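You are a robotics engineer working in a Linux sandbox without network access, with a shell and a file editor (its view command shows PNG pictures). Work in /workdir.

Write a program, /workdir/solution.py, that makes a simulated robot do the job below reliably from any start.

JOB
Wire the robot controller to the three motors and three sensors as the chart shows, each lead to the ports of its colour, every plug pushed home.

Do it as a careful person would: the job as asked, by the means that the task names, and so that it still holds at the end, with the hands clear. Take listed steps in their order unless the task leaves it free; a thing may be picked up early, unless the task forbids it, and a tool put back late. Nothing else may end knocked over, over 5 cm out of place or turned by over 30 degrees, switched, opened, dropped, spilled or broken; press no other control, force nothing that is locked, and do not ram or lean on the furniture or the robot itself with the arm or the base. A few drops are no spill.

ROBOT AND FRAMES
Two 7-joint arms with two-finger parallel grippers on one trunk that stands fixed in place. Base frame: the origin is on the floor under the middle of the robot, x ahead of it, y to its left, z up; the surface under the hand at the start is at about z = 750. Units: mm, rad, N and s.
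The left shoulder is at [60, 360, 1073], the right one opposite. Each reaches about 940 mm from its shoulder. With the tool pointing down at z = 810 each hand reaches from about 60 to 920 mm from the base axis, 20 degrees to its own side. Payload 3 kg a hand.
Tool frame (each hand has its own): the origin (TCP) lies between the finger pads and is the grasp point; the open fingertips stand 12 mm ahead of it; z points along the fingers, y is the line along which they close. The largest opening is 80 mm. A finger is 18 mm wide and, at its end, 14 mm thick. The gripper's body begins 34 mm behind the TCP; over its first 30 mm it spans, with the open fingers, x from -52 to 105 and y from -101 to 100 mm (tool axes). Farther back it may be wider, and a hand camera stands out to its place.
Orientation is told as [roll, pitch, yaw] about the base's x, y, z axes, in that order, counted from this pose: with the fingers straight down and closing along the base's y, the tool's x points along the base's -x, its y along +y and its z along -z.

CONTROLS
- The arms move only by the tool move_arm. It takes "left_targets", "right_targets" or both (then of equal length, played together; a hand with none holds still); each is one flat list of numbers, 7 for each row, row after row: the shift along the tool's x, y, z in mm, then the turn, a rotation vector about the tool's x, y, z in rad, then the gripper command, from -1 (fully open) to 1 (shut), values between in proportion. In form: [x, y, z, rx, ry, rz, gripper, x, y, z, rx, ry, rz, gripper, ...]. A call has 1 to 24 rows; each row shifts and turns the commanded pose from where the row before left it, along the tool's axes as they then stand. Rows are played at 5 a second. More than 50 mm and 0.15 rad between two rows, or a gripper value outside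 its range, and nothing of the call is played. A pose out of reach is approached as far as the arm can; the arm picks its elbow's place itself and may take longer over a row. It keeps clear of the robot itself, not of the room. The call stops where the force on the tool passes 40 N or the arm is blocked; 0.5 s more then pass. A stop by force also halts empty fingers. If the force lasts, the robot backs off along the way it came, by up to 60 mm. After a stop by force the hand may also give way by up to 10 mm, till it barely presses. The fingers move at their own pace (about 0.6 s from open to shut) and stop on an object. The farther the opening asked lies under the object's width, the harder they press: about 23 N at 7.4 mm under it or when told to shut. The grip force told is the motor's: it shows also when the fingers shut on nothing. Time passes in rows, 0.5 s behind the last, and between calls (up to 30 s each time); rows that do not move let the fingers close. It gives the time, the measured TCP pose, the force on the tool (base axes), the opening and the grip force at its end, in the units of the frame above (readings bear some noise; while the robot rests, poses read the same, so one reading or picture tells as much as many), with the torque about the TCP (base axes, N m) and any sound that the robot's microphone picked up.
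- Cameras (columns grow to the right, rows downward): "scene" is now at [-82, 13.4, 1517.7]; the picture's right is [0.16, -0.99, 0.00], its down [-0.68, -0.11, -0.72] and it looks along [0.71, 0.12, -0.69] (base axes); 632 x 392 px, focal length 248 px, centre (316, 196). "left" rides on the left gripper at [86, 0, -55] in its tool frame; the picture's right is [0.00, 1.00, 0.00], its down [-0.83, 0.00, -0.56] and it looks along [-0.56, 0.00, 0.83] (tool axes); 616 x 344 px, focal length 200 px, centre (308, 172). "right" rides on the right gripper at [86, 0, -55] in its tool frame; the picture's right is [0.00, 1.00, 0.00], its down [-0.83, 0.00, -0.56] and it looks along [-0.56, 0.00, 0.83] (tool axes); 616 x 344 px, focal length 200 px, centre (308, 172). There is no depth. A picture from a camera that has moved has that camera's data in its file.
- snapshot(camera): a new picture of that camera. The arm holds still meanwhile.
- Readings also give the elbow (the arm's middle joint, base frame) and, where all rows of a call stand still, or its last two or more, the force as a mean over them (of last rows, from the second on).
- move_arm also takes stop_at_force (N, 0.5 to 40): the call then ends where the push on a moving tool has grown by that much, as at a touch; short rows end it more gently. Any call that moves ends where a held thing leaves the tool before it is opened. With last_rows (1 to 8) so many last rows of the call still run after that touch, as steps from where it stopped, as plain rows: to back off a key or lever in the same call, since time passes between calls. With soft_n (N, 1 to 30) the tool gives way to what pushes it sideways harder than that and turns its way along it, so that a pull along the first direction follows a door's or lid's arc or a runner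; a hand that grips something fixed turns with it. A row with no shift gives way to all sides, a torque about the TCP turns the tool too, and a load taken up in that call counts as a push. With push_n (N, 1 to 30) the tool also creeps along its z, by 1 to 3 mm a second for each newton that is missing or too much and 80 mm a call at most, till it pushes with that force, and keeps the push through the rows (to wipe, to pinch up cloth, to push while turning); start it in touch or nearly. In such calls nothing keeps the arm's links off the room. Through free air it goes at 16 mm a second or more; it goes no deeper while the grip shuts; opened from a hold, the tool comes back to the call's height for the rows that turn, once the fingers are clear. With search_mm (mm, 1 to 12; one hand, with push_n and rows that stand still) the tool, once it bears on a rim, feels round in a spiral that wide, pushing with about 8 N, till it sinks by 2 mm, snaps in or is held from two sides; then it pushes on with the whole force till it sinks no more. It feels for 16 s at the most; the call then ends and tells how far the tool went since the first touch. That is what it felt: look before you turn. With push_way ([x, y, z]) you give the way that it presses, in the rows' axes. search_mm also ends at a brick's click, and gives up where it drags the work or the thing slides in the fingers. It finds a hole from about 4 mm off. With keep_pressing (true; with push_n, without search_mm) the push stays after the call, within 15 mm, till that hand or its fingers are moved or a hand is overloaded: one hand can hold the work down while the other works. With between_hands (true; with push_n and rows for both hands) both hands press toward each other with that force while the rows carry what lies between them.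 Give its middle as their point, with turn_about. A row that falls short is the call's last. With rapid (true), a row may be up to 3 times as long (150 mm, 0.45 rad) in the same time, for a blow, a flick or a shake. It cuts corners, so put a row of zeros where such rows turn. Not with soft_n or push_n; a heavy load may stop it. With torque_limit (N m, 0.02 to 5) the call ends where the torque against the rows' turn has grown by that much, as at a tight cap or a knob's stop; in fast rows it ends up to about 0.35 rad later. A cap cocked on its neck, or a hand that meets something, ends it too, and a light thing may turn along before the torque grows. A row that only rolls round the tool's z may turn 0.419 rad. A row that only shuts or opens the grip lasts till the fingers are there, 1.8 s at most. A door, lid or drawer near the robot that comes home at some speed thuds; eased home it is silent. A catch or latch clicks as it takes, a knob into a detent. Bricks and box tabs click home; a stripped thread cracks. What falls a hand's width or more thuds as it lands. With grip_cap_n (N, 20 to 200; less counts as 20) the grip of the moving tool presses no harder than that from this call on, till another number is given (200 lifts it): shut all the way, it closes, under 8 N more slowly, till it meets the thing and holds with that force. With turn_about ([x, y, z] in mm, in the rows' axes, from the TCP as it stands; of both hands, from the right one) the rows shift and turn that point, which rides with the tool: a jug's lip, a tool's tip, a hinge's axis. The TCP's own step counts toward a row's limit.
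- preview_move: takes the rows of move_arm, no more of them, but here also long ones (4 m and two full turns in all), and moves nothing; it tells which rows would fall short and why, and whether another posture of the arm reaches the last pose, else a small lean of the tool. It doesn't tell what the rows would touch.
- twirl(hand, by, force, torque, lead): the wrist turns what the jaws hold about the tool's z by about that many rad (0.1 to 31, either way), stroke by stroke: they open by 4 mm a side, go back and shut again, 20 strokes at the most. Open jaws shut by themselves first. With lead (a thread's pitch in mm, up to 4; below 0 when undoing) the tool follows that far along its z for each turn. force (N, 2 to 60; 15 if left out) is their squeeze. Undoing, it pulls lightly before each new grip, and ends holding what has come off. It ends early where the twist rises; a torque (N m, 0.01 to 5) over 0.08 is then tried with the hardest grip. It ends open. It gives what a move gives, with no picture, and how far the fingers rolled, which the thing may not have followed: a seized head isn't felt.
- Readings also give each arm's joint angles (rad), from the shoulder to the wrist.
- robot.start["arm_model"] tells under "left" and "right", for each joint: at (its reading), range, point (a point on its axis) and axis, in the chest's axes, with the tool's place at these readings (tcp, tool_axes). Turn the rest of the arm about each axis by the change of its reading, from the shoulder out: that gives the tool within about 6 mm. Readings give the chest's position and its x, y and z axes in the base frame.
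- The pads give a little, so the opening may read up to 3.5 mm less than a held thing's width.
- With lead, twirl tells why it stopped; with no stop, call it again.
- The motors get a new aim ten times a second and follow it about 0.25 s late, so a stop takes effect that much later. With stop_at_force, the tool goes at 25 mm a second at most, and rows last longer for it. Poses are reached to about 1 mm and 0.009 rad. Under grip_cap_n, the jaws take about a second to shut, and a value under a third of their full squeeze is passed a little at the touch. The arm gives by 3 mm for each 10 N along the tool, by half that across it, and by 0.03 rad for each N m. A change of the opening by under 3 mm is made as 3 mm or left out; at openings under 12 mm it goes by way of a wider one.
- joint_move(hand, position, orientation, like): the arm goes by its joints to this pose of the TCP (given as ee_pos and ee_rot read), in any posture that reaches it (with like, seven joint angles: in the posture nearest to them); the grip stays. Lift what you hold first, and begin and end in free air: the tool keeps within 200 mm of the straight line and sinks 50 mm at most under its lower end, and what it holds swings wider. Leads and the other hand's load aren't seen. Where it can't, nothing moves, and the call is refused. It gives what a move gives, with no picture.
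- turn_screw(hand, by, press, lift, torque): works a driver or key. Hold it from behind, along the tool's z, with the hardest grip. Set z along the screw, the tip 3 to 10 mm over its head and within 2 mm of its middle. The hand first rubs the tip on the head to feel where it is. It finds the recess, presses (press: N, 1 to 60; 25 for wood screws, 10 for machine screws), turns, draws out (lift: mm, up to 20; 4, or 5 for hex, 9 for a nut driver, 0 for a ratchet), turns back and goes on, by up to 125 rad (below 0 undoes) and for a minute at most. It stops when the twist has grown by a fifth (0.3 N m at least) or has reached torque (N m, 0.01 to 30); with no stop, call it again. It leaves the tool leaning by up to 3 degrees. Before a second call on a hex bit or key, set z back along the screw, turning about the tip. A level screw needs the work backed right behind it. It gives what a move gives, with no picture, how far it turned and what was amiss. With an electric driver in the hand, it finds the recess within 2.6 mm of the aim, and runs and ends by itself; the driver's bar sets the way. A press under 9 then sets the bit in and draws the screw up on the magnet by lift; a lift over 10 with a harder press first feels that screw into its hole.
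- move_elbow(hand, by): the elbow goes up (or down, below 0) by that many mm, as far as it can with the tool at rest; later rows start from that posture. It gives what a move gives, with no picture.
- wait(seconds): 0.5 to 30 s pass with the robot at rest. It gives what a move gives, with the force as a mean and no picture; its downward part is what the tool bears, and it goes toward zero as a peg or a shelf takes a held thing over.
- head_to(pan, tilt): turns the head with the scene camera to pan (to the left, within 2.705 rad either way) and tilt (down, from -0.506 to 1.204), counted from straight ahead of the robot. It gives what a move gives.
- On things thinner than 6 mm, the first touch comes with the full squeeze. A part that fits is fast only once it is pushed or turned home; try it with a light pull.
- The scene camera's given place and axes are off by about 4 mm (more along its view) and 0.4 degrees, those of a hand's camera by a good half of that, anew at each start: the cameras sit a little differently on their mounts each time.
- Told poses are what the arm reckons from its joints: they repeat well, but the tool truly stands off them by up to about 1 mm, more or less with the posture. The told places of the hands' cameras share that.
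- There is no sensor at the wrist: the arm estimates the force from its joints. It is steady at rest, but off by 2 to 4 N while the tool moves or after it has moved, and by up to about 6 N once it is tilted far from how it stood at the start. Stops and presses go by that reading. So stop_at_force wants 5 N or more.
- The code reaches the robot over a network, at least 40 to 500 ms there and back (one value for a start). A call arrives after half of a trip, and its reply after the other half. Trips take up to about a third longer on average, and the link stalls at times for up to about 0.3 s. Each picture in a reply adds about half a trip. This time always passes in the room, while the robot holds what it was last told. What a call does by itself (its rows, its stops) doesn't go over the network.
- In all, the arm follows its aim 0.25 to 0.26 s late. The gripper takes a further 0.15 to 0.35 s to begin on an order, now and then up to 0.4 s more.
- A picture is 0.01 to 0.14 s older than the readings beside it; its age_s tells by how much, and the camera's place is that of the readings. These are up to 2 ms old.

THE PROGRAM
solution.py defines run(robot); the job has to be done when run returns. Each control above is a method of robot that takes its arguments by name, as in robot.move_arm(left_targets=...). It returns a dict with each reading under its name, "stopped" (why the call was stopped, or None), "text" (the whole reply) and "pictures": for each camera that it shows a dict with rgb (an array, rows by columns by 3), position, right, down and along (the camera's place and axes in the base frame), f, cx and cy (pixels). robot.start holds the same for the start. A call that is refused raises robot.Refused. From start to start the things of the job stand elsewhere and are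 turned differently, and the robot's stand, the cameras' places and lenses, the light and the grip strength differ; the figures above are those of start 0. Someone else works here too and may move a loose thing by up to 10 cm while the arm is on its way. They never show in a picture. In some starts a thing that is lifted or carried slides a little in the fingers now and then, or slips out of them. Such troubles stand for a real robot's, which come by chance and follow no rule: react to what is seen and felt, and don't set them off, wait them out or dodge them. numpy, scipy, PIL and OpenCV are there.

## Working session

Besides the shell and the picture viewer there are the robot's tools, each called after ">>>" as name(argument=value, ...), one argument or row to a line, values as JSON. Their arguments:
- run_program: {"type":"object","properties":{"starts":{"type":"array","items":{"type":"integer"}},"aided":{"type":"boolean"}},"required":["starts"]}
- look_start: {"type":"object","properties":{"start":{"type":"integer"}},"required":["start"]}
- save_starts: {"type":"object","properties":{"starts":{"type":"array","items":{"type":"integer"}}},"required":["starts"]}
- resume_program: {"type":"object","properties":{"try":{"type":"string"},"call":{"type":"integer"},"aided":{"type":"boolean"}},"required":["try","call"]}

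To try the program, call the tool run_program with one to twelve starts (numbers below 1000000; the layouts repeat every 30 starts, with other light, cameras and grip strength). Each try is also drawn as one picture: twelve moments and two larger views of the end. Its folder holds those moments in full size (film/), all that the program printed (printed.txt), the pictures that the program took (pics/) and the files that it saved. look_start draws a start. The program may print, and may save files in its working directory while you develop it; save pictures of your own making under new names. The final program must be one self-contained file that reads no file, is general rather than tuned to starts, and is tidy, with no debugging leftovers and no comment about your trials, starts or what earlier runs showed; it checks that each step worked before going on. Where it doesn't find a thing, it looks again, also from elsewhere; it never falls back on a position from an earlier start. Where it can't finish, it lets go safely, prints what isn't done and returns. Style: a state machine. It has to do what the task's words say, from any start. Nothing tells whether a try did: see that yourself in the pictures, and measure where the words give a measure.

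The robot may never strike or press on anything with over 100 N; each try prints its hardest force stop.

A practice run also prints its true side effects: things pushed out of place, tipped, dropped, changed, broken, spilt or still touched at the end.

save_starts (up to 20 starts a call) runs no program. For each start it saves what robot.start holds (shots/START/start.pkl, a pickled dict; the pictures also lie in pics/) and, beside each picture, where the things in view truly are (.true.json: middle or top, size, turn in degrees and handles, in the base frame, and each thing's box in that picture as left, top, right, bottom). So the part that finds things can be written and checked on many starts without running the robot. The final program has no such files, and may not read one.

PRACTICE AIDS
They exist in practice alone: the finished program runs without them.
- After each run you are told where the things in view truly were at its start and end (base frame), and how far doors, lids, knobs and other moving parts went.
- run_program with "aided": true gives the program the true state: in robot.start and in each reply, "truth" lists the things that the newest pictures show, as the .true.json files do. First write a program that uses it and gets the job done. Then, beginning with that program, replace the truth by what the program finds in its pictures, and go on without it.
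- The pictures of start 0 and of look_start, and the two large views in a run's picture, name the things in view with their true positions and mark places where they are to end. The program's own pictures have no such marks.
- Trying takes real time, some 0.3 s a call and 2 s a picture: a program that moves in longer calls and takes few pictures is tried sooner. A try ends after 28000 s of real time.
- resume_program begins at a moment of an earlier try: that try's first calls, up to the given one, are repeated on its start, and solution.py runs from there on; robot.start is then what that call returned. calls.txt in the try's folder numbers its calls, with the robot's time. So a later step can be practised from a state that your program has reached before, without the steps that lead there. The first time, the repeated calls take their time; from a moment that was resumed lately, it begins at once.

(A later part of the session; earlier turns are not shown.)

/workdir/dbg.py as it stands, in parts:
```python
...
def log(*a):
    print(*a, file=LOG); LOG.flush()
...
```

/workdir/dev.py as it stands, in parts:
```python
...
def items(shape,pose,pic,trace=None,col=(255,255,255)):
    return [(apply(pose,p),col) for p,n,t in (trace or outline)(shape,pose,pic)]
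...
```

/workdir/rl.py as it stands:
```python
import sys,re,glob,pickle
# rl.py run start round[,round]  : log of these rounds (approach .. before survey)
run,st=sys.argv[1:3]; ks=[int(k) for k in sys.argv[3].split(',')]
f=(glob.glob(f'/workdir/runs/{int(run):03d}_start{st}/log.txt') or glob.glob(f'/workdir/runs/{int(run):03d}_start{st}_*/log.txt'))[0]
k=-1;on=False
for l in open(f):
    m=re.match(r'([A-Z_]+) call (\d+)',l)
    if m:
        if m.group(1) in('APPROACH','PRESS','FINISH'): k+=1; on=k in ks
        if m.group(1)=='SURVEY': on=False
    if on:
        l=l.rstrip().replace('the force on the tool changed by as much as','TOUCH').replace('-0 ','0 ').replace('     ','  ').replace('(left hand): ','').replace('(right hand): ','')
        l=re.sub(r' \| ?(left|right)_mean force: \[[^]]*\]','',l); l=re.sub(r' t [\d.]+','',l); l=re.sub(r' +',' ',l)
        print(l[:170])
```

View /workdir/v/a.png

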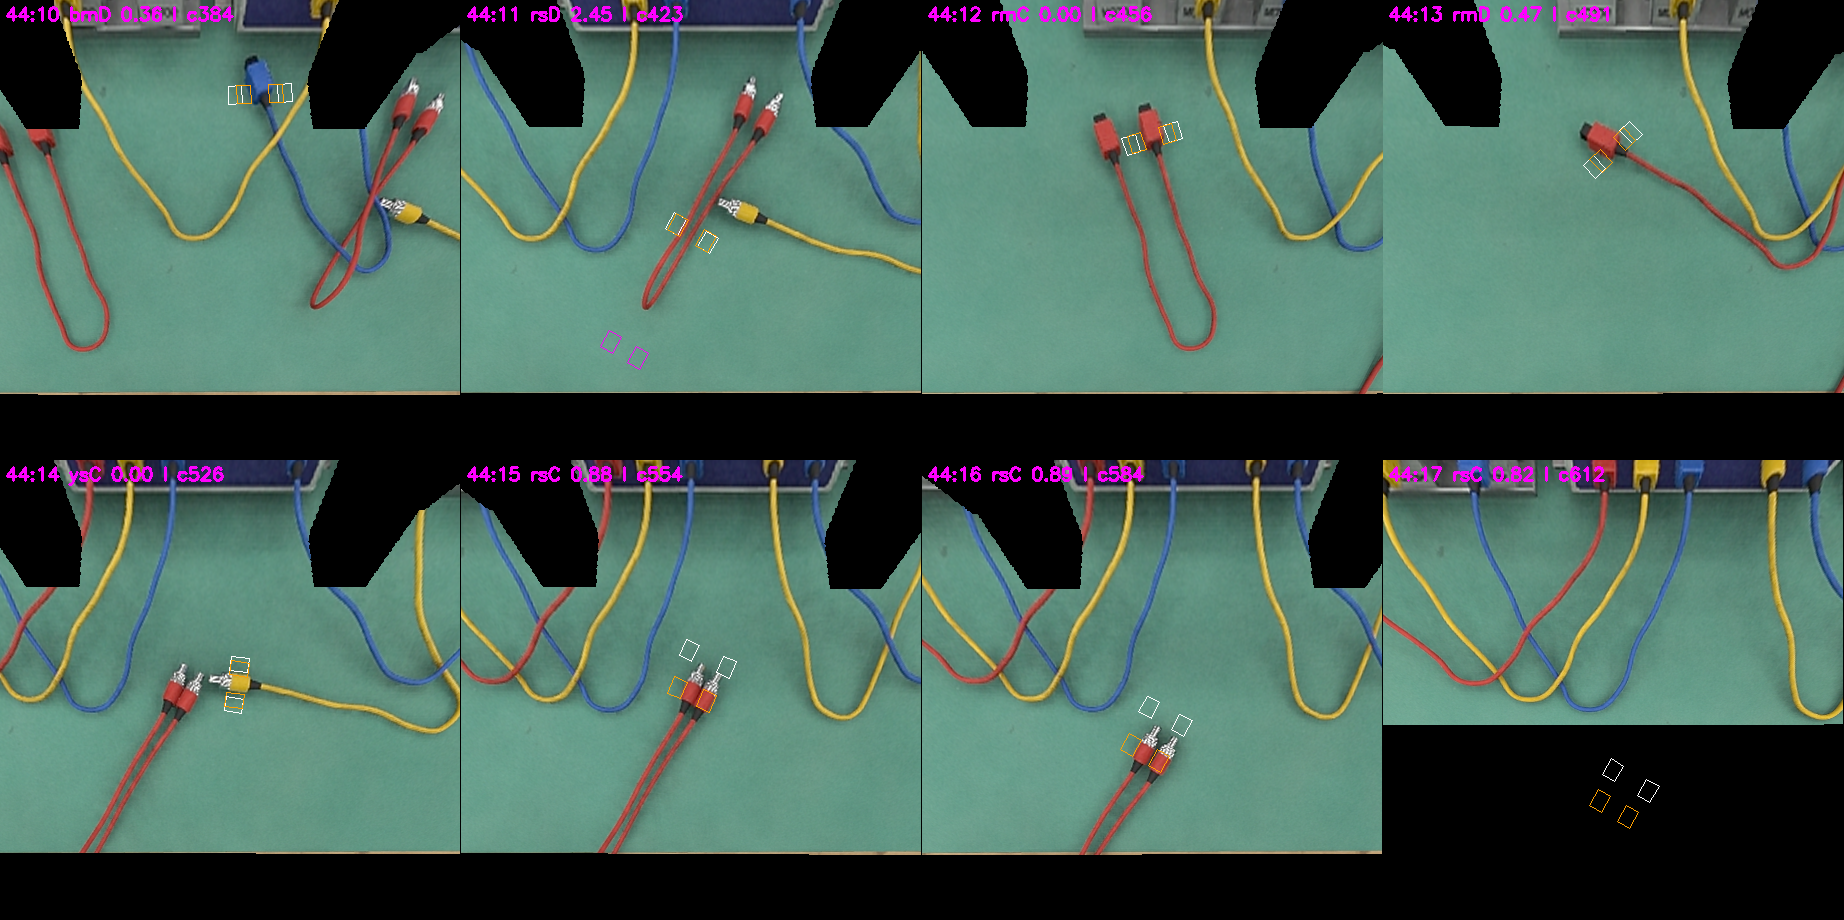

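```bash
cd /workdir; cat > st3.py <<'E'
import re,glob,sys,collections
import numpy as np
rows=[]
for run in sys.argv[1:]:
  for f in sorted(glob.glob(f'runs/{run}_start*/log.txt')):
    s=f.split('start')[1].split('/')[0]; k=-1; cur=None; st=None
    for l in open(f):
        m=re.match(r'([A-Z_]+) call (\d+)',l)
        if m:
            st=m.group(1)
            if st in('APPROACH','PRESS','FINISH'): k+=1; cur=None
            if st=='APPROACH':
                g=re.search(r'(\w\w[CD]) (\S+) [lr] .*open (\S+) back (\S+) land (\S+) side (\S+) skew (\S+) ret (\S+)',l)
                cur=dict(id=f'{int(run)}:{s}:{k}',who=g.group(1),cost=float(g.group(2)),back=int(g.group(4)),land=int(g.group(5)),side=int(g.group(6)),mv='goal' in l,seq=[],chase=None,w=None,pop=False); rows.append(cur)
            elif cur and st not in('SURVEY','CHOOSE','INSPECT'): cur['seq'].append(st[:3].lower())
        elif cur:
            if st=='GRASP':
                g=re.search(r'fit .* moved \[\s*(\S+)',l)
                if g: cur['chase']=float(g.group(1))
                g=re.search(r' w (\S+) t',l)
                if g: cur['w']=float(g.group(1))
            if 'pop' in l: cur['pop']=True
C=collections.defaultdict(list)
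for r in rows:
    kind=('MV ' if r['mv'] else 'go ')+('nose' if r['land']<min(r['back'],0)-4 else 'same' if abs(r['land']-r['back'])<5 else 'tail' if r['land']>r['back'] else 'back')+(' step' if abs(r['side'])>11 else '')
    r['ok']=('mov' in r['seq']) if r['mv'] else 'rel' in r['seq']
    C[kind].append(r)
for k,v in sorted(C.items()):
    print(k,len(v),'ok',sum(r['ok'] for r in v),'pops',sum(r['pop'] for r in v))
    if 'nose' in k or k.startswith('go') and 'same' not in k: print('    ',' '.join(f"{r['id']}{'+' if r['ok'] else '-'}({r['land']},c{r['chase']})" for r in v if not r['ok'] or abs(r['chase'] or 0)>8 or 'nose' in k))
    else: print('    ',' '.join(f"{r['id']}(w{r['w']},{r['seq'][-2] if r['seq'][1:] else ''})" for r in v if not r['ok']))
E
python st3.py 019 025
```

```text
MV back 1 ok 1 pops 0
     
MV back step 4 ok 2 pops 1
     19:22:12(w0.0,gra) 19:22:13(w0.0,gra)
MV nose step 2 ok 2 pops 0
     19:2:6+(-24,cNone) 19:2:13+(-18,cNone)
MV same 31 ok 31 pops 1
     
MV same step 7 ok 6 pops 0
     19:13:15(w35.6,gra)
MV tail 4 ok 4 pops 0
     
MV tail step 10 ok 8 pops 1
     19:22:14(w0.0,gra) 19:22:15(w0.0,gra)
go nose 12 ok 7 pops 0
     19:0:11+(-43,c-2.0) 19:22:11+(-18,c-1.1) 19:25:12+(-36,c-0.5) 19:28:8-(-21,cNone) 19:28:9-(-39,c6.9) 19:28:10+(-39,c-17.2) 19:4:8+(-30,c-0.5) 19:5:9+(-33,c-9.5) 25:36:11+(-39,c-0.0) 25:44:15-(-36,c-32.9) 25:44:16-(-39,c-33.4) 25:44:17-(-30,c-17.0)
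go nose step 4 ok 4 pops 0
     19:2:11+(-9,c1.4) 19:24:12+(-15,c-0.5) 25:33:12+(-33,c0.7) 25:46:11+(-30,c0.9)
go same 245 ok 240 pops 0
     19:2:0(w13.9,put) 19:4:4(w17.2,put) 25:38:8(w13.8,put) 25:41:12(w13.9,put) 25:44:5(w17.4,put)
go same step 15 ok 13 pops 0
     25:49:12(w0.0,gra) 25:49:16(w13.9,put)
go tail 28 ok 26 pops 0
     19:0:10-(84,c0.0) 19:18:11-(33,c-0.6) 19:18:12+(69,c15.4)
go tail step 1 ok 0 pops 1
     19:13:12-(76,c-4.8)
```

```bash
cd /workdir; python rv.py 19:0:11 19:22:11 19:25:12 19:28:8,9,10 19:4:8 19:5:9 25:36:11 19:18:11,12 19:0:10 -c 6 -z 1.5 -h 100 -d 260
```

```text
(no output)
```

View /workdir/v/a.png

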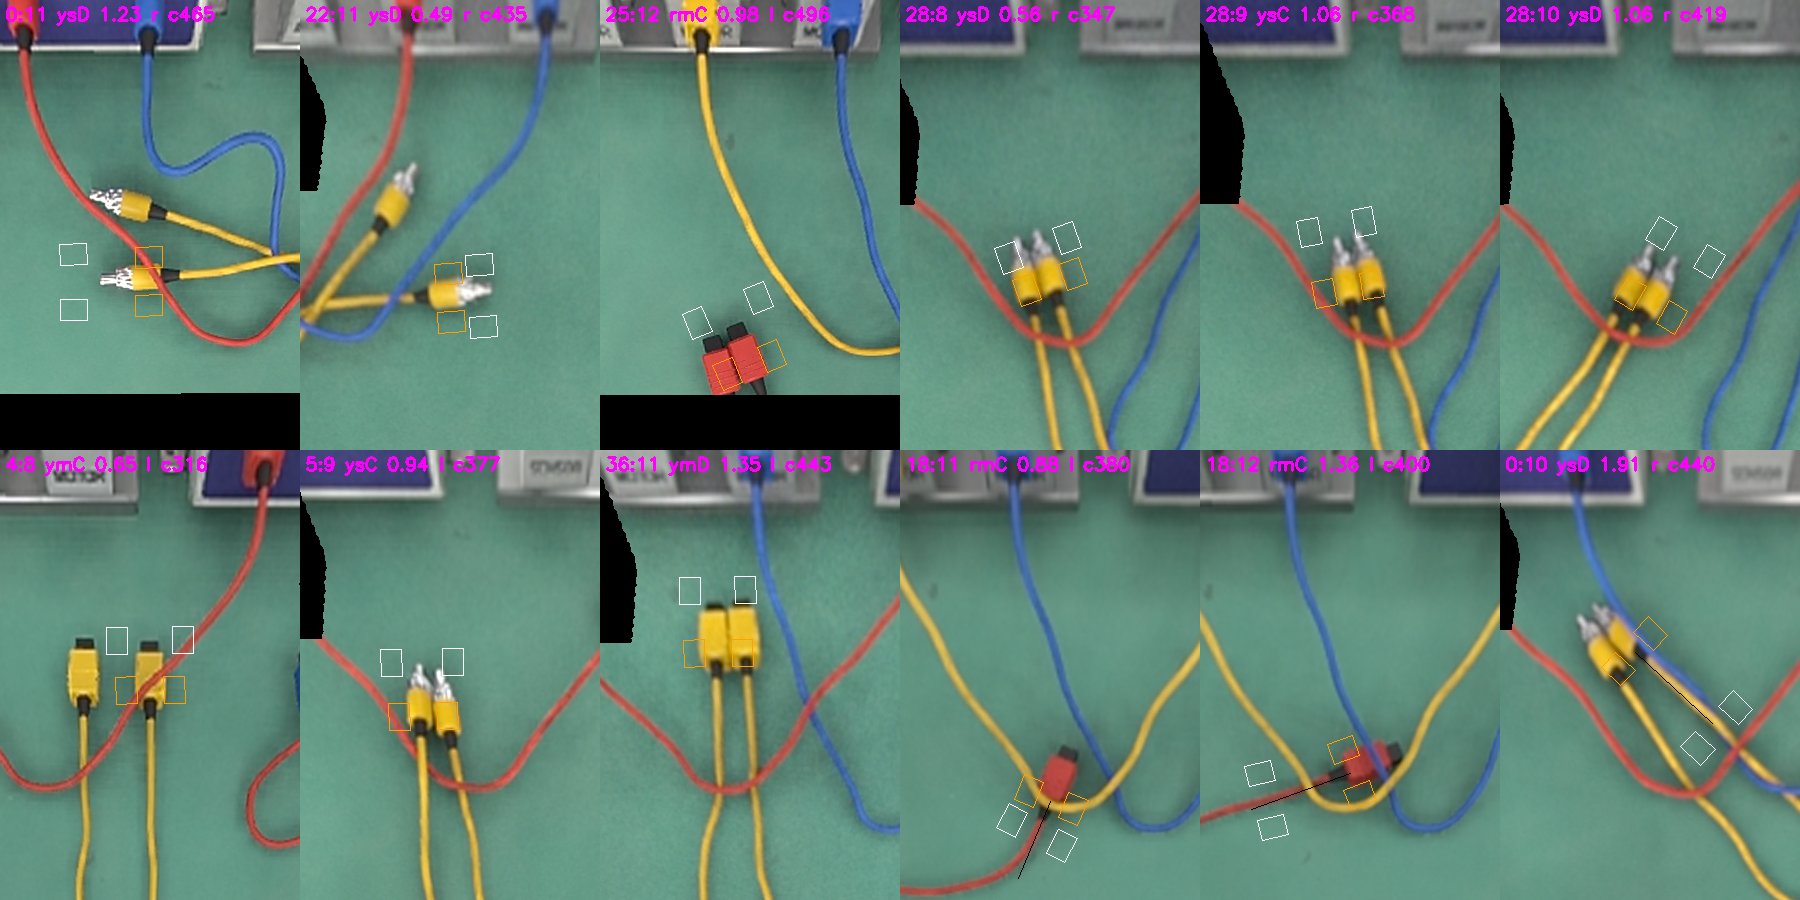

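```bash
cd /workdir; python rl.py 25 38 8 | grep -v "pic " | sed -n '/CARRY/,/PUT_BACK/p' | sed -E 's/ q \[[^]]*\]//'; python rl.py 25 41 12 | grep -v "pic " | sed -n '/CARRY/,/PUT_BACK/p'| sed -E 's/ q \[[^]]*\]//'; grep -H "   inspect" runs/025_start*/log.txt | sed 's/runs.025_//; s/.log.txt//'; python rv.py 25:49:7,8,9,10,11,12,13,14,15,16,19,20,21,23,25,26 -c 4 -z 1.0 -h 230 -d 300
```

```text
CARRY call 333
 r 14r 14 -> (695.6,-43.6,803.2|r0 p-18 y0) F [-0.2 -1. 1.7] w 13.8
INSERT call 334
 fit yellow sensor (704.3,-44.1,796.7|r0 p-4 y1) score 0.42 moved [ 5.5 -0.1 0.6]
 sight nose [-12.7 0.2 3.2] deg [ 0.4 -3.5 0.4] port [742.5 -43.5 794.8] held (8.7,-0.1,-6.7|r0 p-3 y0)
 r 3r 10 -> (704.8,-44.0,801.7|r0 p-15 y-0) F [-0.7 -2.1 -1. ] w 13.8
 fit yellow sensor (716.5,-44.3,793.6|r0 p-3 y-0) score 0.46 moved [ 3.2 0.2 -1.3]
 sight nose [-0.9 -0.3 -0.4] deg [-0.1 -3.1 -0.5] port [742.6 -43.8 794.9] held (12.0,0.2,-7.8|r0 p-6 y-0)
 r 1r 10 -> (701.4,-43.5,804.0|r0 p-11 y1) F [ 1.5 -1.5 -0.7] w 13.8
 fit yellow sensor (714.4,-43.7,794.6|r0 p-1 y0) score 0.44 moved [ 1.7 0.2 -0.7]
 sight nose [-3. 0.4 0. ] deg [ 0.1 -1.5 0.2] port [742.6 -43.3 794.8] held (13.7,0.3,-8.3|r0 p-8 y-0)
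 r 1r 10 -> (701.1,-43.9,805.3|r0 p-10 y-0) F [ 0.7 -1.3 -0.4] w 13.8
 fit yellow sensor (714.3,-44.0,794.9|r0 p-2 y-0) score 0.41 moved [ 0.7 0. -0.4]
 sight nose [-3.3 -0. 0.5] deg [ 0.1 -1.8 -0.3] port [743. -43.7 795. ] held (14.5,0.4,-8.5|r0 p-10 y-0)
 r 1r 10 -> (700.9,-44.2,805.8|r0 p-8 y1) F [ 0. -0.1 0. ] w 13.8
 r 24r 20 -> (716.7,-43.7,806.0|r0 p-8 y1) F [-2.6 -2.4 1.2] w 13.8 stopped in row 23 TOUCH
 r 8r 30 -> (716.8,-43.7,806.1|r0 p-8 y0) F [-24.7 -3.8 4.8] w 13.8
 r 6r -> (704.2,-45.8,806.1|r0 p-9 y-0) F [ 0.6 -0.7 1. ] w 13.8
 fit yellow sensor (717.8,-46.0,795.6|r0 p-1 y-0) score 0.40 moved [ 0.5 -0.1 -0.2]
 sight nose [ 0.5 -2. 0.6] deg [-0. -0.7 -0.4] port [742.6 -43.7 794.8] held (15.0,0.3,-8.7|r0 p-10 y-0)
 r 2r 10 -> (699.9,-43.5,807.6|r0 p-8 y1) F [ 1.1 -1.4 0.5] w 13.8
 fit yellow sensor (713.7,-43.5,796.5|r0 p0 y0) score 0.38 moved [ 0.3 0. -0.2]
 sight nose [-4. 0.7 1.4] deg [-0. -0.3 0.1] port [743.1 -43.6 795. ] held (15.4,0.3,-8.9|r0 p-10 y-0)
 r 24r 20 -> (716.6,-43.8,806.4|r0 p-7 y1) F [-1.6 0.3 -2.4] w 13.8 stopped in row 23 TOUCH
 r 8r 30 -> (716.6,-43.7,806.1|r0 p-8 y0) F [-23. -3.8 -0.1] w 13.8
 r 6r -> (703.6,-44.7,810.4|r0 p-9 y0) F [ 1.2 -1.4 -0.6] w 13.8
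 fit yellow sensor (718.1,-44.6,798.6|r0 p0 y0) score 0.38 moved [ 0.7 0. -0.5]
 sight nose [ 0.3 -0.2 3.5] deg [ 0.2 -0.1 0.1] port [743.3 -43.8 795.2] held (16.2,0.4,-9.3|r0 p-9 y-0)
 r 2r 10 -> (698.8,-44.7,805.0|r0 p-9 y0) F [-0.1 -1.5 0.3] w 13.8
 fit yellow sensor (713.8,-44.3,793.4|r0 p0 y0) score 0.40 moved [ 0.4 0. -0.1]
 sight nose [-4.1 -0.2 -1.6] deg [ 0.2 -0.4 0.2] port [743.1 -43.8 794.9] held (16.5,0.4,-9.3|r0 p-10 y-0)
 r 24r 20 -> (716.4,-43.9,806.8|r0 p-8 y0) F [-1.1 0. -1.1] w 13.8 stopped in row 24 TOUCH
 r 7r 30 -> (716.4,-43.9,806.7|r0 p-8 y0) F [-20. -3. 6.8] w 13.8
 r 6r -> (701.5,-45.1,803.8|r0 p-8 y0) F [ 1.4 -0.8 0.7] w 13.8
PUT_BACK call 357
CARRY call 422
 r 20r 14 -> (747.2,-28.9,803.3|r0 p-18 y1) F [-2.2 -0.1 -1.1] w 13.9
INSERT call 423
 fit blue sensor (750.6,-28.2,795.2|r0 p-13 y1) score 0.59 moved [ 0.1 -0.1 -1. ]
 sight nose [-19.3 1. 5.8] deg [ 0.1 -13.2 0.5] port [794. -29.7 794.8] held (2.7,-0.0,-8.5|r0 p-13 y-0)
PUT_BACK call 424
start31:   inspect [-0.3, 0.1, -0.1, -1.3, -0.5, -0.3, -1.6, -1.0, -1.3, -0.9, -1.0, -0.9]
start33:   inspect [0.3, 0.7, 0.1, -1.1, -0.1, -0.6, -1.7, -1.0, -1.4, -0.2, 0.7, -0.5]
start36:   inspect [-0.0, 0.5, 1.9, 0.2, -0.6, -0.8, -1.7, -1.0, -1.6, -0.1, -0.9, -0.6]
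start36:   inspect [-0.3, 0.5, 0.4, 0.4, -0.1, -0.5, -1.7, -1.1, -1.3, -0.2, -0.5, -0.4]
start37:   inspect [-0.6, -0.1, -0.4, -1.1, -0.1, -0.7, -1.4, -0.9, -1.5, -0.2, -0.8, -0.6]
start38:   inspect [-0.5, -0.0, -0.2, -1.0, 1.0, -0.7, -1.6, -1.1, -1.5, -0.6, -0.6, -0.3]
start39:   inspect [-0.0, 0.6, -0.0, -1.7, -0.7, -0.7, -2.0, -1.4, -1.2, -0.3, -0.7, -0.5]
start40:   inspect [-0.2, 0.4, -0.0, -1.5, -0.6, -0.8, -1.3, -1.0, -0.7, -0.3, -0.9, -0.1]
start41:   inspect [-0.5, -0.2, -0.4, 0.1, 1.1, -1.0, -1.5, -1.1, -1.6, -0.6, -1.0, -1.0]
start41:   inspect [-0.5, -0.1, -0.5, -1.2, -0.5, -0.6, -1.8, -1.1, -1.3, -1.0, -0.9, -1.1]
start45:   inspect [-0.1, -0.0, 1.0, -1.5, -0.7, -0.7, -1.1, -1.0, -1.0, -0.5, -0.4, -0.8]
start46:   inspect [-0.5, 0.5, 0.4, -1.8, -2.1, -0.5, -1.3, -1.2, -1.7, -0.4, -0.6, -0.9]
start49:   inspect [-0.1, 0.2, 0.9, -0.9, -0.2, 1.4, -1.7, -1.3, -1.7, -0.7, -0.0, -1.1]
```

View /workdir/v/a.png

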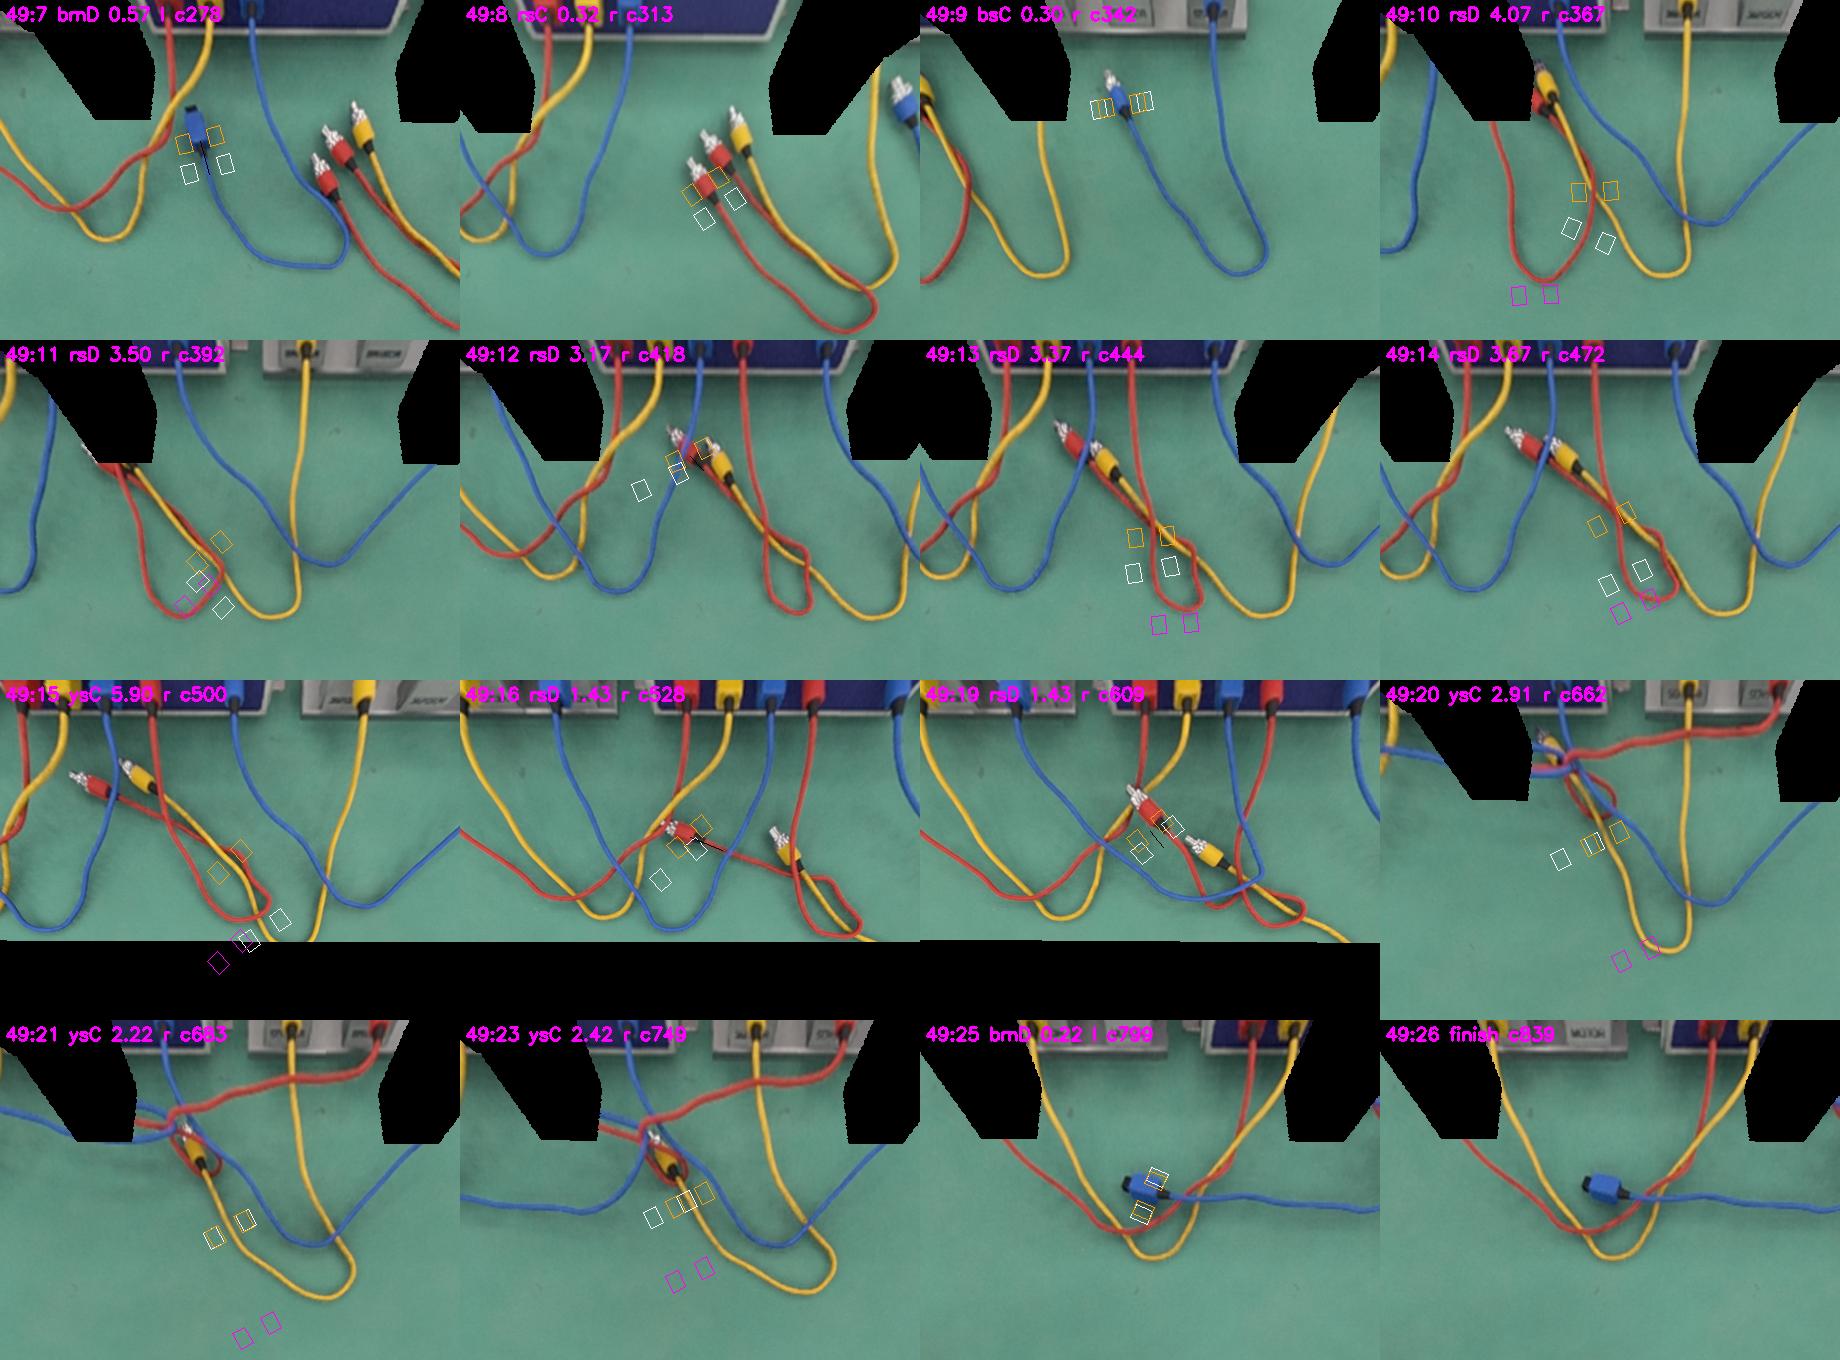

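```bash
cd /workdir; ls; wc -l src/*.py; cat src/g_job.py
```

```text
__pycache__
ba.py
bench_det.py
build.sh
dbg.py
dev.py
geo.py
lg.py
lib0.py
mont.py
old
pics
pv.py
rl.py
runs
rv.py
shots
solution.py
sq.py
sq2.py
src
st1.py
st2.py
st3.py
start0
t10.py
t11.py
t12.py
t13.py
t14.py
t15.py
t16.py
t17.py
t18.py
t19.py
t8.py
t9.py
tp.py
v
x_res.py
x_survey.py
   87 src/a_base.py
  215 src/b_pic.py
  175 src/c_plug.py
  110 src/d_rig.py
  112 src/d_z_map.py
   93 src/e_arm.py
  259 src/f_plan.py
  373 src/g_job.py
 1424 total


# ---------------------------------------------------------------- the job

class State(Enum):
    CALIBRATE = auto()
    FIND_RIG = auto()
    SURVEY = auto()
    CHOOSE = auto()
    APPROACH = auto()
    GRASP = auto()
    MOVE_ASIDE = auto()
    CARRY = auto()
    INSERT = auto()
    PRESS = auto()
    RELEASE = auto()
    PUT_BACK = auto()
    LET_GO = auto()
    INSPECT = auto()
    FINISH = auto()
    DONE = auto()


HOVER = 55.0
TRAVEL_Z = BENCH_Z + 130
STATION_PITCH = 80.0
ALL_COLUMNS = range(-6, 7)
MOST_ROUNDS = 60
MOST_SEARCHES = 3


class Wiring:
    """The state machine: each state is a method that returns the next state."""

    def __init__(self, robot):
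        self.robot = robot
        self.arms = [Arm(robot, "left"), Arm(robot, "right")]
        self.ports = []
        self.earlier = []
        self.rounds = self.searches = 0
        self.columns = set(ALL_COLUMNS)
        self.scene = self.plan = self.port = self.held = None

    def run(self):
        state = State.CALIBRATE
        while state is not State.DONE:
            state = getattr(self, state.name.lower())()

    # ---- helpers

    def all_filled(self):
        return all(port.filled for port in self.ports)

    def popped(self):
        """Whether a plug was heard to pop out of its port since this was last asked."""
        return sum(arm.take_pops() for arm in self.arms) > 0

    def use(self, arm):
        """Make this the working arm, with the other out of its way."""
        for other in self.arms:
            if other is not arm:
                other.park()
        self.arm = arm
        return arm

    def arm_for(self, pose):
        """The working arm if it gets there with ease, else the better placed one."""
        if self.arm.margin(pose) > 15 and self.arm.sign * pose[1, 3] > -150:
            return self.arm
        return max(self.arms, key=lambda arm: arm.margin(pose))

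    def look_from(self, pose, arm=None):
        arm = self.use(arm or self.arm_for(pose))
        arm.move(arm.above(TRAVEL_Z), pose, opening=WIDE)
        return arm.look()

    def station(self, column):
        """A place to look at the bench from; the columns count to the left from the rig's middle."""
        away, lean = ((215, -8), (125, 4), (260, 8), (160, -14), (110, 12))[column % 2 + self.searches]
        x, y, _ = np.mean([port.pose[:3, 3] for port in self.ports], axis=0) + [-away, STATION_PITCH * column, 0]
        return hand_pose([x, y, BENCH_Z + 175], 0, np.radians(lean))

    def columns_over(self, poses):
        """The columns from which all that lies between these poses is well seen."""
        places = [(pose - self.station(0))[1, 3] / STATION_PITCH for pose in poses]
        return set(range(int(np.floor(min(places) - 0.6)), int(np.ceil(max(places) + 0.6)) + 1)) if places else set()

    def take_stock(self, pictures):
        """Read from the pictures which ports hold plugs and where the other plugs lie."""
        for port in self.ports:
            if min(abs(picture.place[1] - port.pose[1, 3]) for picture in pictures) < 50:
                port.check(pictures, 1.6)
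        self.scene = Scene(pictures, self.ports)
        self.columns |= self.columns_over([plug.pose for plug in self.scene.loose])
        if sum(plug.score > 0.3 for plug in self.scene.plugs) < len(self.ports):
            self.columns |= set(range(-8, 9))

    def planners(self):
        """One for each loose plug, paired with a free port of its kind and colour so that the lead's ends don't cross."""
        planners = []
        for lead in product(KINDS, COLOURS):
            ports = [port for port in self.ports if (port.kind, port.colour) == lead and not port.filled]
            plugs = sorted([plug for plug in self.scene.loose if plug[:2] == lead][:len(ports)], key=lambda plug: -plug.pose[1, 3])
            if len(plugs) == 1:
                ports.sort(key=lambda port: distance(port.pose, plugs[0].pose))
            planners += [Planner(self.scene, plug, port, self.ports, self.arms, self.earlier) for plug, port in zip(plugs, ports)]
        return planners

    def hover(self, arm, pose, opening):
        """Bring the arm over a pose; True if it got there."""
        over = shifted(pose, [0, 0, HOVER])
        for _ in range(2):
            self.use(arm).move(arm.above(TRAVEL_Z), shifted(pose, [0, 0, max(HOVER, TRAVEL_Z - pose[2, 3])]), over, opening=opening)
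            if distance(arm.pose, over) < 4:
                return True
            arm.park()
        return False

    def land(self, pose, opening):
        """Bring the open fingers down to the pose; True if nothing kept them from it."""
        arm = self.arm
        arm.move(shifted(pose, [0, 0, HOVER - 5]), opening=opening, step=20)
        if arm.move(shifted(pose, [0, 0, 22]), step=5, touch=8):
            arm.move(pose, step=2, touch=8)
        return distance(arm.pose, pose) < 6

    def find_again(self, spread, reaches):
        """The planned plug's resting pose, from a fresh picture; None if it is not there."""
        plug = self.plan.plug
        seen = fit_plug(plug.kind, plug.colour, plug.pose, [self.arm.look()], spread, reaches)
        before = resting(plug)
        now = frame([*seen.pose[:2, 3], before[2, 3]], euler(0, angles(before)[1], angles(seen.pose)[2]))
        return now if seen.score > min(0.25, plug.score / 2) else None

    def push(self, pose, force):
        """Push slowly toward a pose up to that force; True if the plug snapped home."""
        self.arm.move(pose, step=max(1.0, distance(self.arm.pose, pose) / 23.9), touch=force)
        if "snap" in self.arm.heard:
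            self.port.filled = self.port.home = True
        return self.port.home

    def sight(self):
        """Look at the held plug and its port; gives the port's pose as this arm sees it, or None."""
        arm, port = self.arm, self.port
        picture = arm.look()
        plug = fit_plug(port.kind, port.colour, picture.tool @ self.held, [picture], [4, 0.5, 3, 0.02, 0.1, 0.01], (7, 6, 5, 4, 3, 2, 2))
        label = fit(label_shape(port.colour), port.pose, [picture], [2, 3, 2, 1e-4, 1e-4, 1e-4], (7, 5, 3, 2))
        if plug.score < 0.3 or label.support < 0.4:
            return None
        self.held = invert(picture.tool) @ plug.pose
        return arm.pose @ invert(picture.tool) @ label.pose

    def aim(self, rise):
        """Line the plug up just before its port; gives the pose to push along, or None."""
        for _ in range(4):
            target = self.sight()
            if target is None:
                return None
            target = shifted(target, [0, 0, rise])
            if rig_clearance(self.port.seat() @ invert(self.held), self.arm.opening, self.ports, False) < 0:
                return None
            ready = target @ frame([-NOSE - 4, 0, 0])
            error = untwist(invert(ready) @ self.arm.pose @ self.held)
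            if abs(error[0]) < 3 and np.hypot(*error[1:3]) < 0.8 and np.linalg.norm(error[3:]) < 0.025:
                return target
            self.arm.move(ready @ invert(self.held), step=4, touch=10)
        return target if np.linalg.norm(error[:3]) < 2.5 else None

    # ---- states

    def calibrate(self):
        for arm in self.arms:
            found = find_mount(Picture(self.robot.start["pictures"][arm.side], MOUNT, arm.opening))
            arm.mount = found.pose
        return State.FIND_RIG

    def find_rig(self):
        pictures = []
        for x, ys in ((570, (330, 90)), (610, (210, -20, 450)), (520, (270, 30))):
            for arm, y in product(self.arms[::-1], ys):
                pictures.append(self.look_from(hand_pose([x, y * arm.sign, BENCH_Z + 190], 0, np.radians(25)), arm))
            self.ports = find_ports(pictures) or []
            if self.ports:
                return State.SURVEY
        return State.FINISH

    def survey(self):
        """Look over the part of the bench where work is left, and farther if a plug is not there or pops out."""
        self.rounds += 1
        if self.rounds > MOST_ROUNDS:
            return State.FINISH
        for arm in self.arms:
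            arm.unwind()
        if self.searches:
            self.columns |= set(ALL_COLUMNS)
        pictures = {}
        while self.columns - pictures.keys() and not self.all_filled():
            column = min(self.columns - pictures.keys(), key=lambda column: -self.arm.sign * column)
            pictures[column] = self.look_from(self.station(column))
            if self.popped():
                pictures = {}
                self.columns |= set(ALL_COLUMNS)
            elif self.columns <= pictures.keys():
                self.take_stock(list(pictures.values()))
        return State.INSPECT if self.all_filled() else State.CHOOSE

    def choose(self):
        """Pick the next plug. A lead that has to be moved first is seen to at once, before others come to lie on it."""
        for port in self.ports:
            if port.filled and not port.home and port.presses < 3:
                self.port = port
                return State.PRESS
        if self.all_filled():
            return State.FINISH
        planners = self.planners()
        troubles, plans = troubles_ahead(planners), [planner.best() for planner in planners]
        at_hand = {plan.plug[:2] for plan in plans if plan and plan.goal is None}
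        options = [((trouble if plan.plug[:2] in at_hand else min(troubles) - 2)
                    + 0.6 * plan.cost - 0.2 * planner.mate.filled + 0.1 * (plan.arm is not self.arm), plan)
                   for planner, trouble, plan in zip(planners, troubles, plans) if plan]
        if not options:
            self.searches += 1
            return State.SURVEY if self.searches <= MOST_SEARCHES else State.FINISH
        self.plan = min(options, key=lambda option: option[0])[1]
        self.port, self.searches = self.plan.port, 0
        self.earlier.append(self.plan)
        self.columns = self.columns_over([plug.pose for plug in self.scene.loose] + [port.pose for port in self.ports if not port.home])
        return State.APPROACH

    def approach(self):
        """Go over the plug, see that it is still there, and correct the plan by what is seen."""
        plan = self.plan
        if not self.hover(plan.arm, plan.way[-1], WIDTH[plan.plug.kind] + 22):
            return State.SURVEY
        if distance(plan.way[-1], plan.plug.pose) < 45:
            before, now = resting(plan.plug), self.find_again([2, 3, 1, 0.1, 0.05, 0.1], (7, 5, 4, 3, 2))
            if now is None or distance(now, before) > 8:
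                return State.SURVEY
            way = [shifted(pose, (now - before)[:3, 3]) for pose in plan.way[:-1]] + [now @ invert(before) @ plan.way[-1]]
            self.plan = plan._replace(way=way, plug=plan.plug._replace(pose=now @ invert(before) @ plan.plug.pose))
        return State.GRASP

    def grasp(self):
        arm, plan = self.arm, self.plan
        width, pose, grip = WIDTH[plan.plug.kind], resting(plan.plug), plan.way[-1]
        if not self.land(plan.way[0], plan.opening):
            return State.LET_GO
        if len(plan.way) > 1:
            arm.grip(max(plan.opening, width + 8))
            arm.move(*plan.way[1:], step=3, touch=10)
            now = self.find_again([8, 2, 2, 0.1, 0.1, 0.1], (12, 9, 7, 5, 4, 3, 2)) if plan.goal is None else None
            if now is not None:
                pose, grip = now, shifted(grip, (now - pose)[:3, 3])
                if rig_clearance(grip, arm.opening, self.ports) > 1:
                    arm.move(grip, step=3, touch=10)
        arm.grip(SHUT)
        if plan.goal is not None:
            return State.MOVE_ASIDE if arm.opening > 1.5 else State.LET_GO
        self.held = invert(arm.pose) @ gripped(pose, arm.pose)
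        return State.CARRY if -2 < arm.opening - width < 0.8 and distance(arm.pose, grip) < 6 else State.LET_GO

    def move_aside(self):
        """Lay a plug that can't be wired as it lies in a better place."""
        arm, plan = self.arm, self.plan
        start = arm.pose
        if not arm.move(shifted(start, [0, 0, 10]), shifted(plan.goal, [0, 0, 10]), step=4, touch=7):
            arm.move(shifted(arm.pose, (start - arm.pose)[:3, 3] * [0.15, 0.15, 0]), step=4)
        arm.move(shifted(arm.pose, [0, 0, (start - arm.pose)[2, 3] + 1]), step=3, touch=8)
        return State.LET_GO

    def carry(self):
        """Draw the plug out from under what lies on it, then go sideways, which opens the lead's bend, then to the port."""
        arm = self.arm
        entry = self.port.seat(28) @ invert(self.held)
        over = shifted(entry, [0, 0, 28])
        back = shifted(arm.pose, self.plan.retreat + [0, 0, 4])
        low = shifted(back, [min(0.0, (entry - back)[0, 3] - 25), 0, 0])
        high = shifted(low, [0, 0, (over - low)[2, 3]])
        abreast = shifted(over, [0.7 * (low - over)[0, 3], 0, 0])
        arrived = arm.move(shifted(arm.pose, [0, 0, 4]), back, low, high, abreast, over, entry, step=20, touch=14)
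        return State.INSERT if arrived else State.PUT_BACK

    def insert(self):
        arm = self.arm
        for rise in (0.0, 1.2, -1.2):
            target = self.aim(rise)
            if target is None:
                break
            for force in (20, 30):
                if self.push(target @ frame([-HOME + 10, 0, 0]) @ invert(self.held), force):
                    return State.RELEASE
                if apply(invert(target) @ arm.pose @ self.held, [NOSE, 0, 0])[0] < 5 or arm.opening < 5:
                    break
            arm.move(target @ frame([-NOSE - 8, 0, 0]) @ invert(self.held), step=4)
        return State.PUT_BACK

    def press(self):
        """Push on the shoulders of a plug that is in its port but may not be home."""
        port = self.port
        port.presses += 1
        for lean in np.radians([5, 13, 20]):
            behind = hand_pose([BODY[port.kind][0] - 23, 0, 8], 0, lean)
            arm = self.arm_for(port.seat(-20) @ behind)
            if arm.margin(port.seat(-20) @ behind) > 6:
                break
        if not self.hover(arm, port.seat() @ behind, 22):
            return State.SURVEY
        label = fit(label_shape(port.colour), port.pose, [arm.look()], [2, 3, 2, 1e-4, 1e-4, 1e-4], (7, 5, 3, 2))
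        start = (label.pose if label.support > 0.4 else port.pose) @ frame([-HOME, 0, 0]) @ behind
        if self.land(start, 20):
            arm.grip(10)
            if not self.push(shifted(start, 26 * port.pose[:3, 0]), 30):
                port.home = bool(arm.stopped) and distance(arm.pose, start) > 9
                port.leeway = max(port.leeway, min(port.short, 2) + 0.8 * port.home)
        return State.RELEASE

    def release(self):
        arm, way = self.arm, self.port.pose[:3, 0]
        for _ in range(3):
            push = -arm.force @ way
            if push < 4:
                break
            arm.move(shifted(arm.pose, -way * push / 4))
        arm.grip(max(arm.opening + 3.5, 16))
        arm.move(shifted(arm.pose, [0, 0, 22]), shifted(arm.pose, -20 * way + [0, 0, 60]), step=8)
        return State.SURVEY

    def put_back(self):
        """Lay the plug down where it was taken, if it is still in the hand."""
        arm, grip = self.arm, self.plan.way[-1]
        if arm.opening > 5:
            height = max(arm.pose[2, 3], PORT_Z + 35)
            out = shifted(arm.pose, [min(0.0, (self.port.seat(30) - arm.pose)[0, 3]), 0, 0])
            spot = shifted(grip, [min(0.0, (self.port.seat(60) - grip)[0, 3]), 0, 0])
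            arm.move(out, *(shifted(pose, [0, 0, height - pose[2, 3]]) for pose in (out, spot)), step=20, touch=14)
            arm.move(shifted(arm.pose, [0, 0, (spot - arm.pose)[2, 3] + 1]), step=3, touch=8)
        return State.LET_GO

    def let_go(self):
        """Open and rise, giving way toward the rig so that no wired lead stays taut round the fingers."""
        arm = self.arm
        arm.grip(max(WIDTH[self.port.kind] + 8, arm.opening))
        for touch in (6, 6, 9, 14):
            low = arm.above(BENCH_Z + 32)
            slack = shifted(low, [np.clip(rig_clearance(low, arm.opening, self.ports) - 6, 0, 30), 0, 12])
            if arm.move(low, slack, shifted(slack, [0, 0, max(TRAVEL_Z - slack[2, 3], 0)]), step=5, touch=touch):
                break
        return State.SURVEY

    def inspect(self):
        """With all ports filled, look at each from close by: a tug on its lead can ease a plug out without a sound."""
        self.popped()
        ports = sorted(self.ports, key=lambda port: -self.arm.sign * port.pose[1, 3])
        pictures = [self.look_from(hand_pose([port.pose[0, 3] - 30, port.pose[1, 3], TRAVEL_Z], 0, np.radians(15))) for port in ports]
        for port in ports:
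            port.check(pictures, 0.0)
        self.columns = set(ALL_COLUMNS)
        return State.CHOOSE if self.all_filled() and not self.popped() else State.SURVEY

    def finish(self):
        for arm in self.arms:
            arm.park()
        if not self.ports:
            print("Not done: the controller, motors and sensors were not found.")
        for port in self.ports:
            if not port.home:
                print(f"Not done: the {port} is not pushed home.")
        return State.DONE


def run(robot):
    Wiring(robot).run()
```

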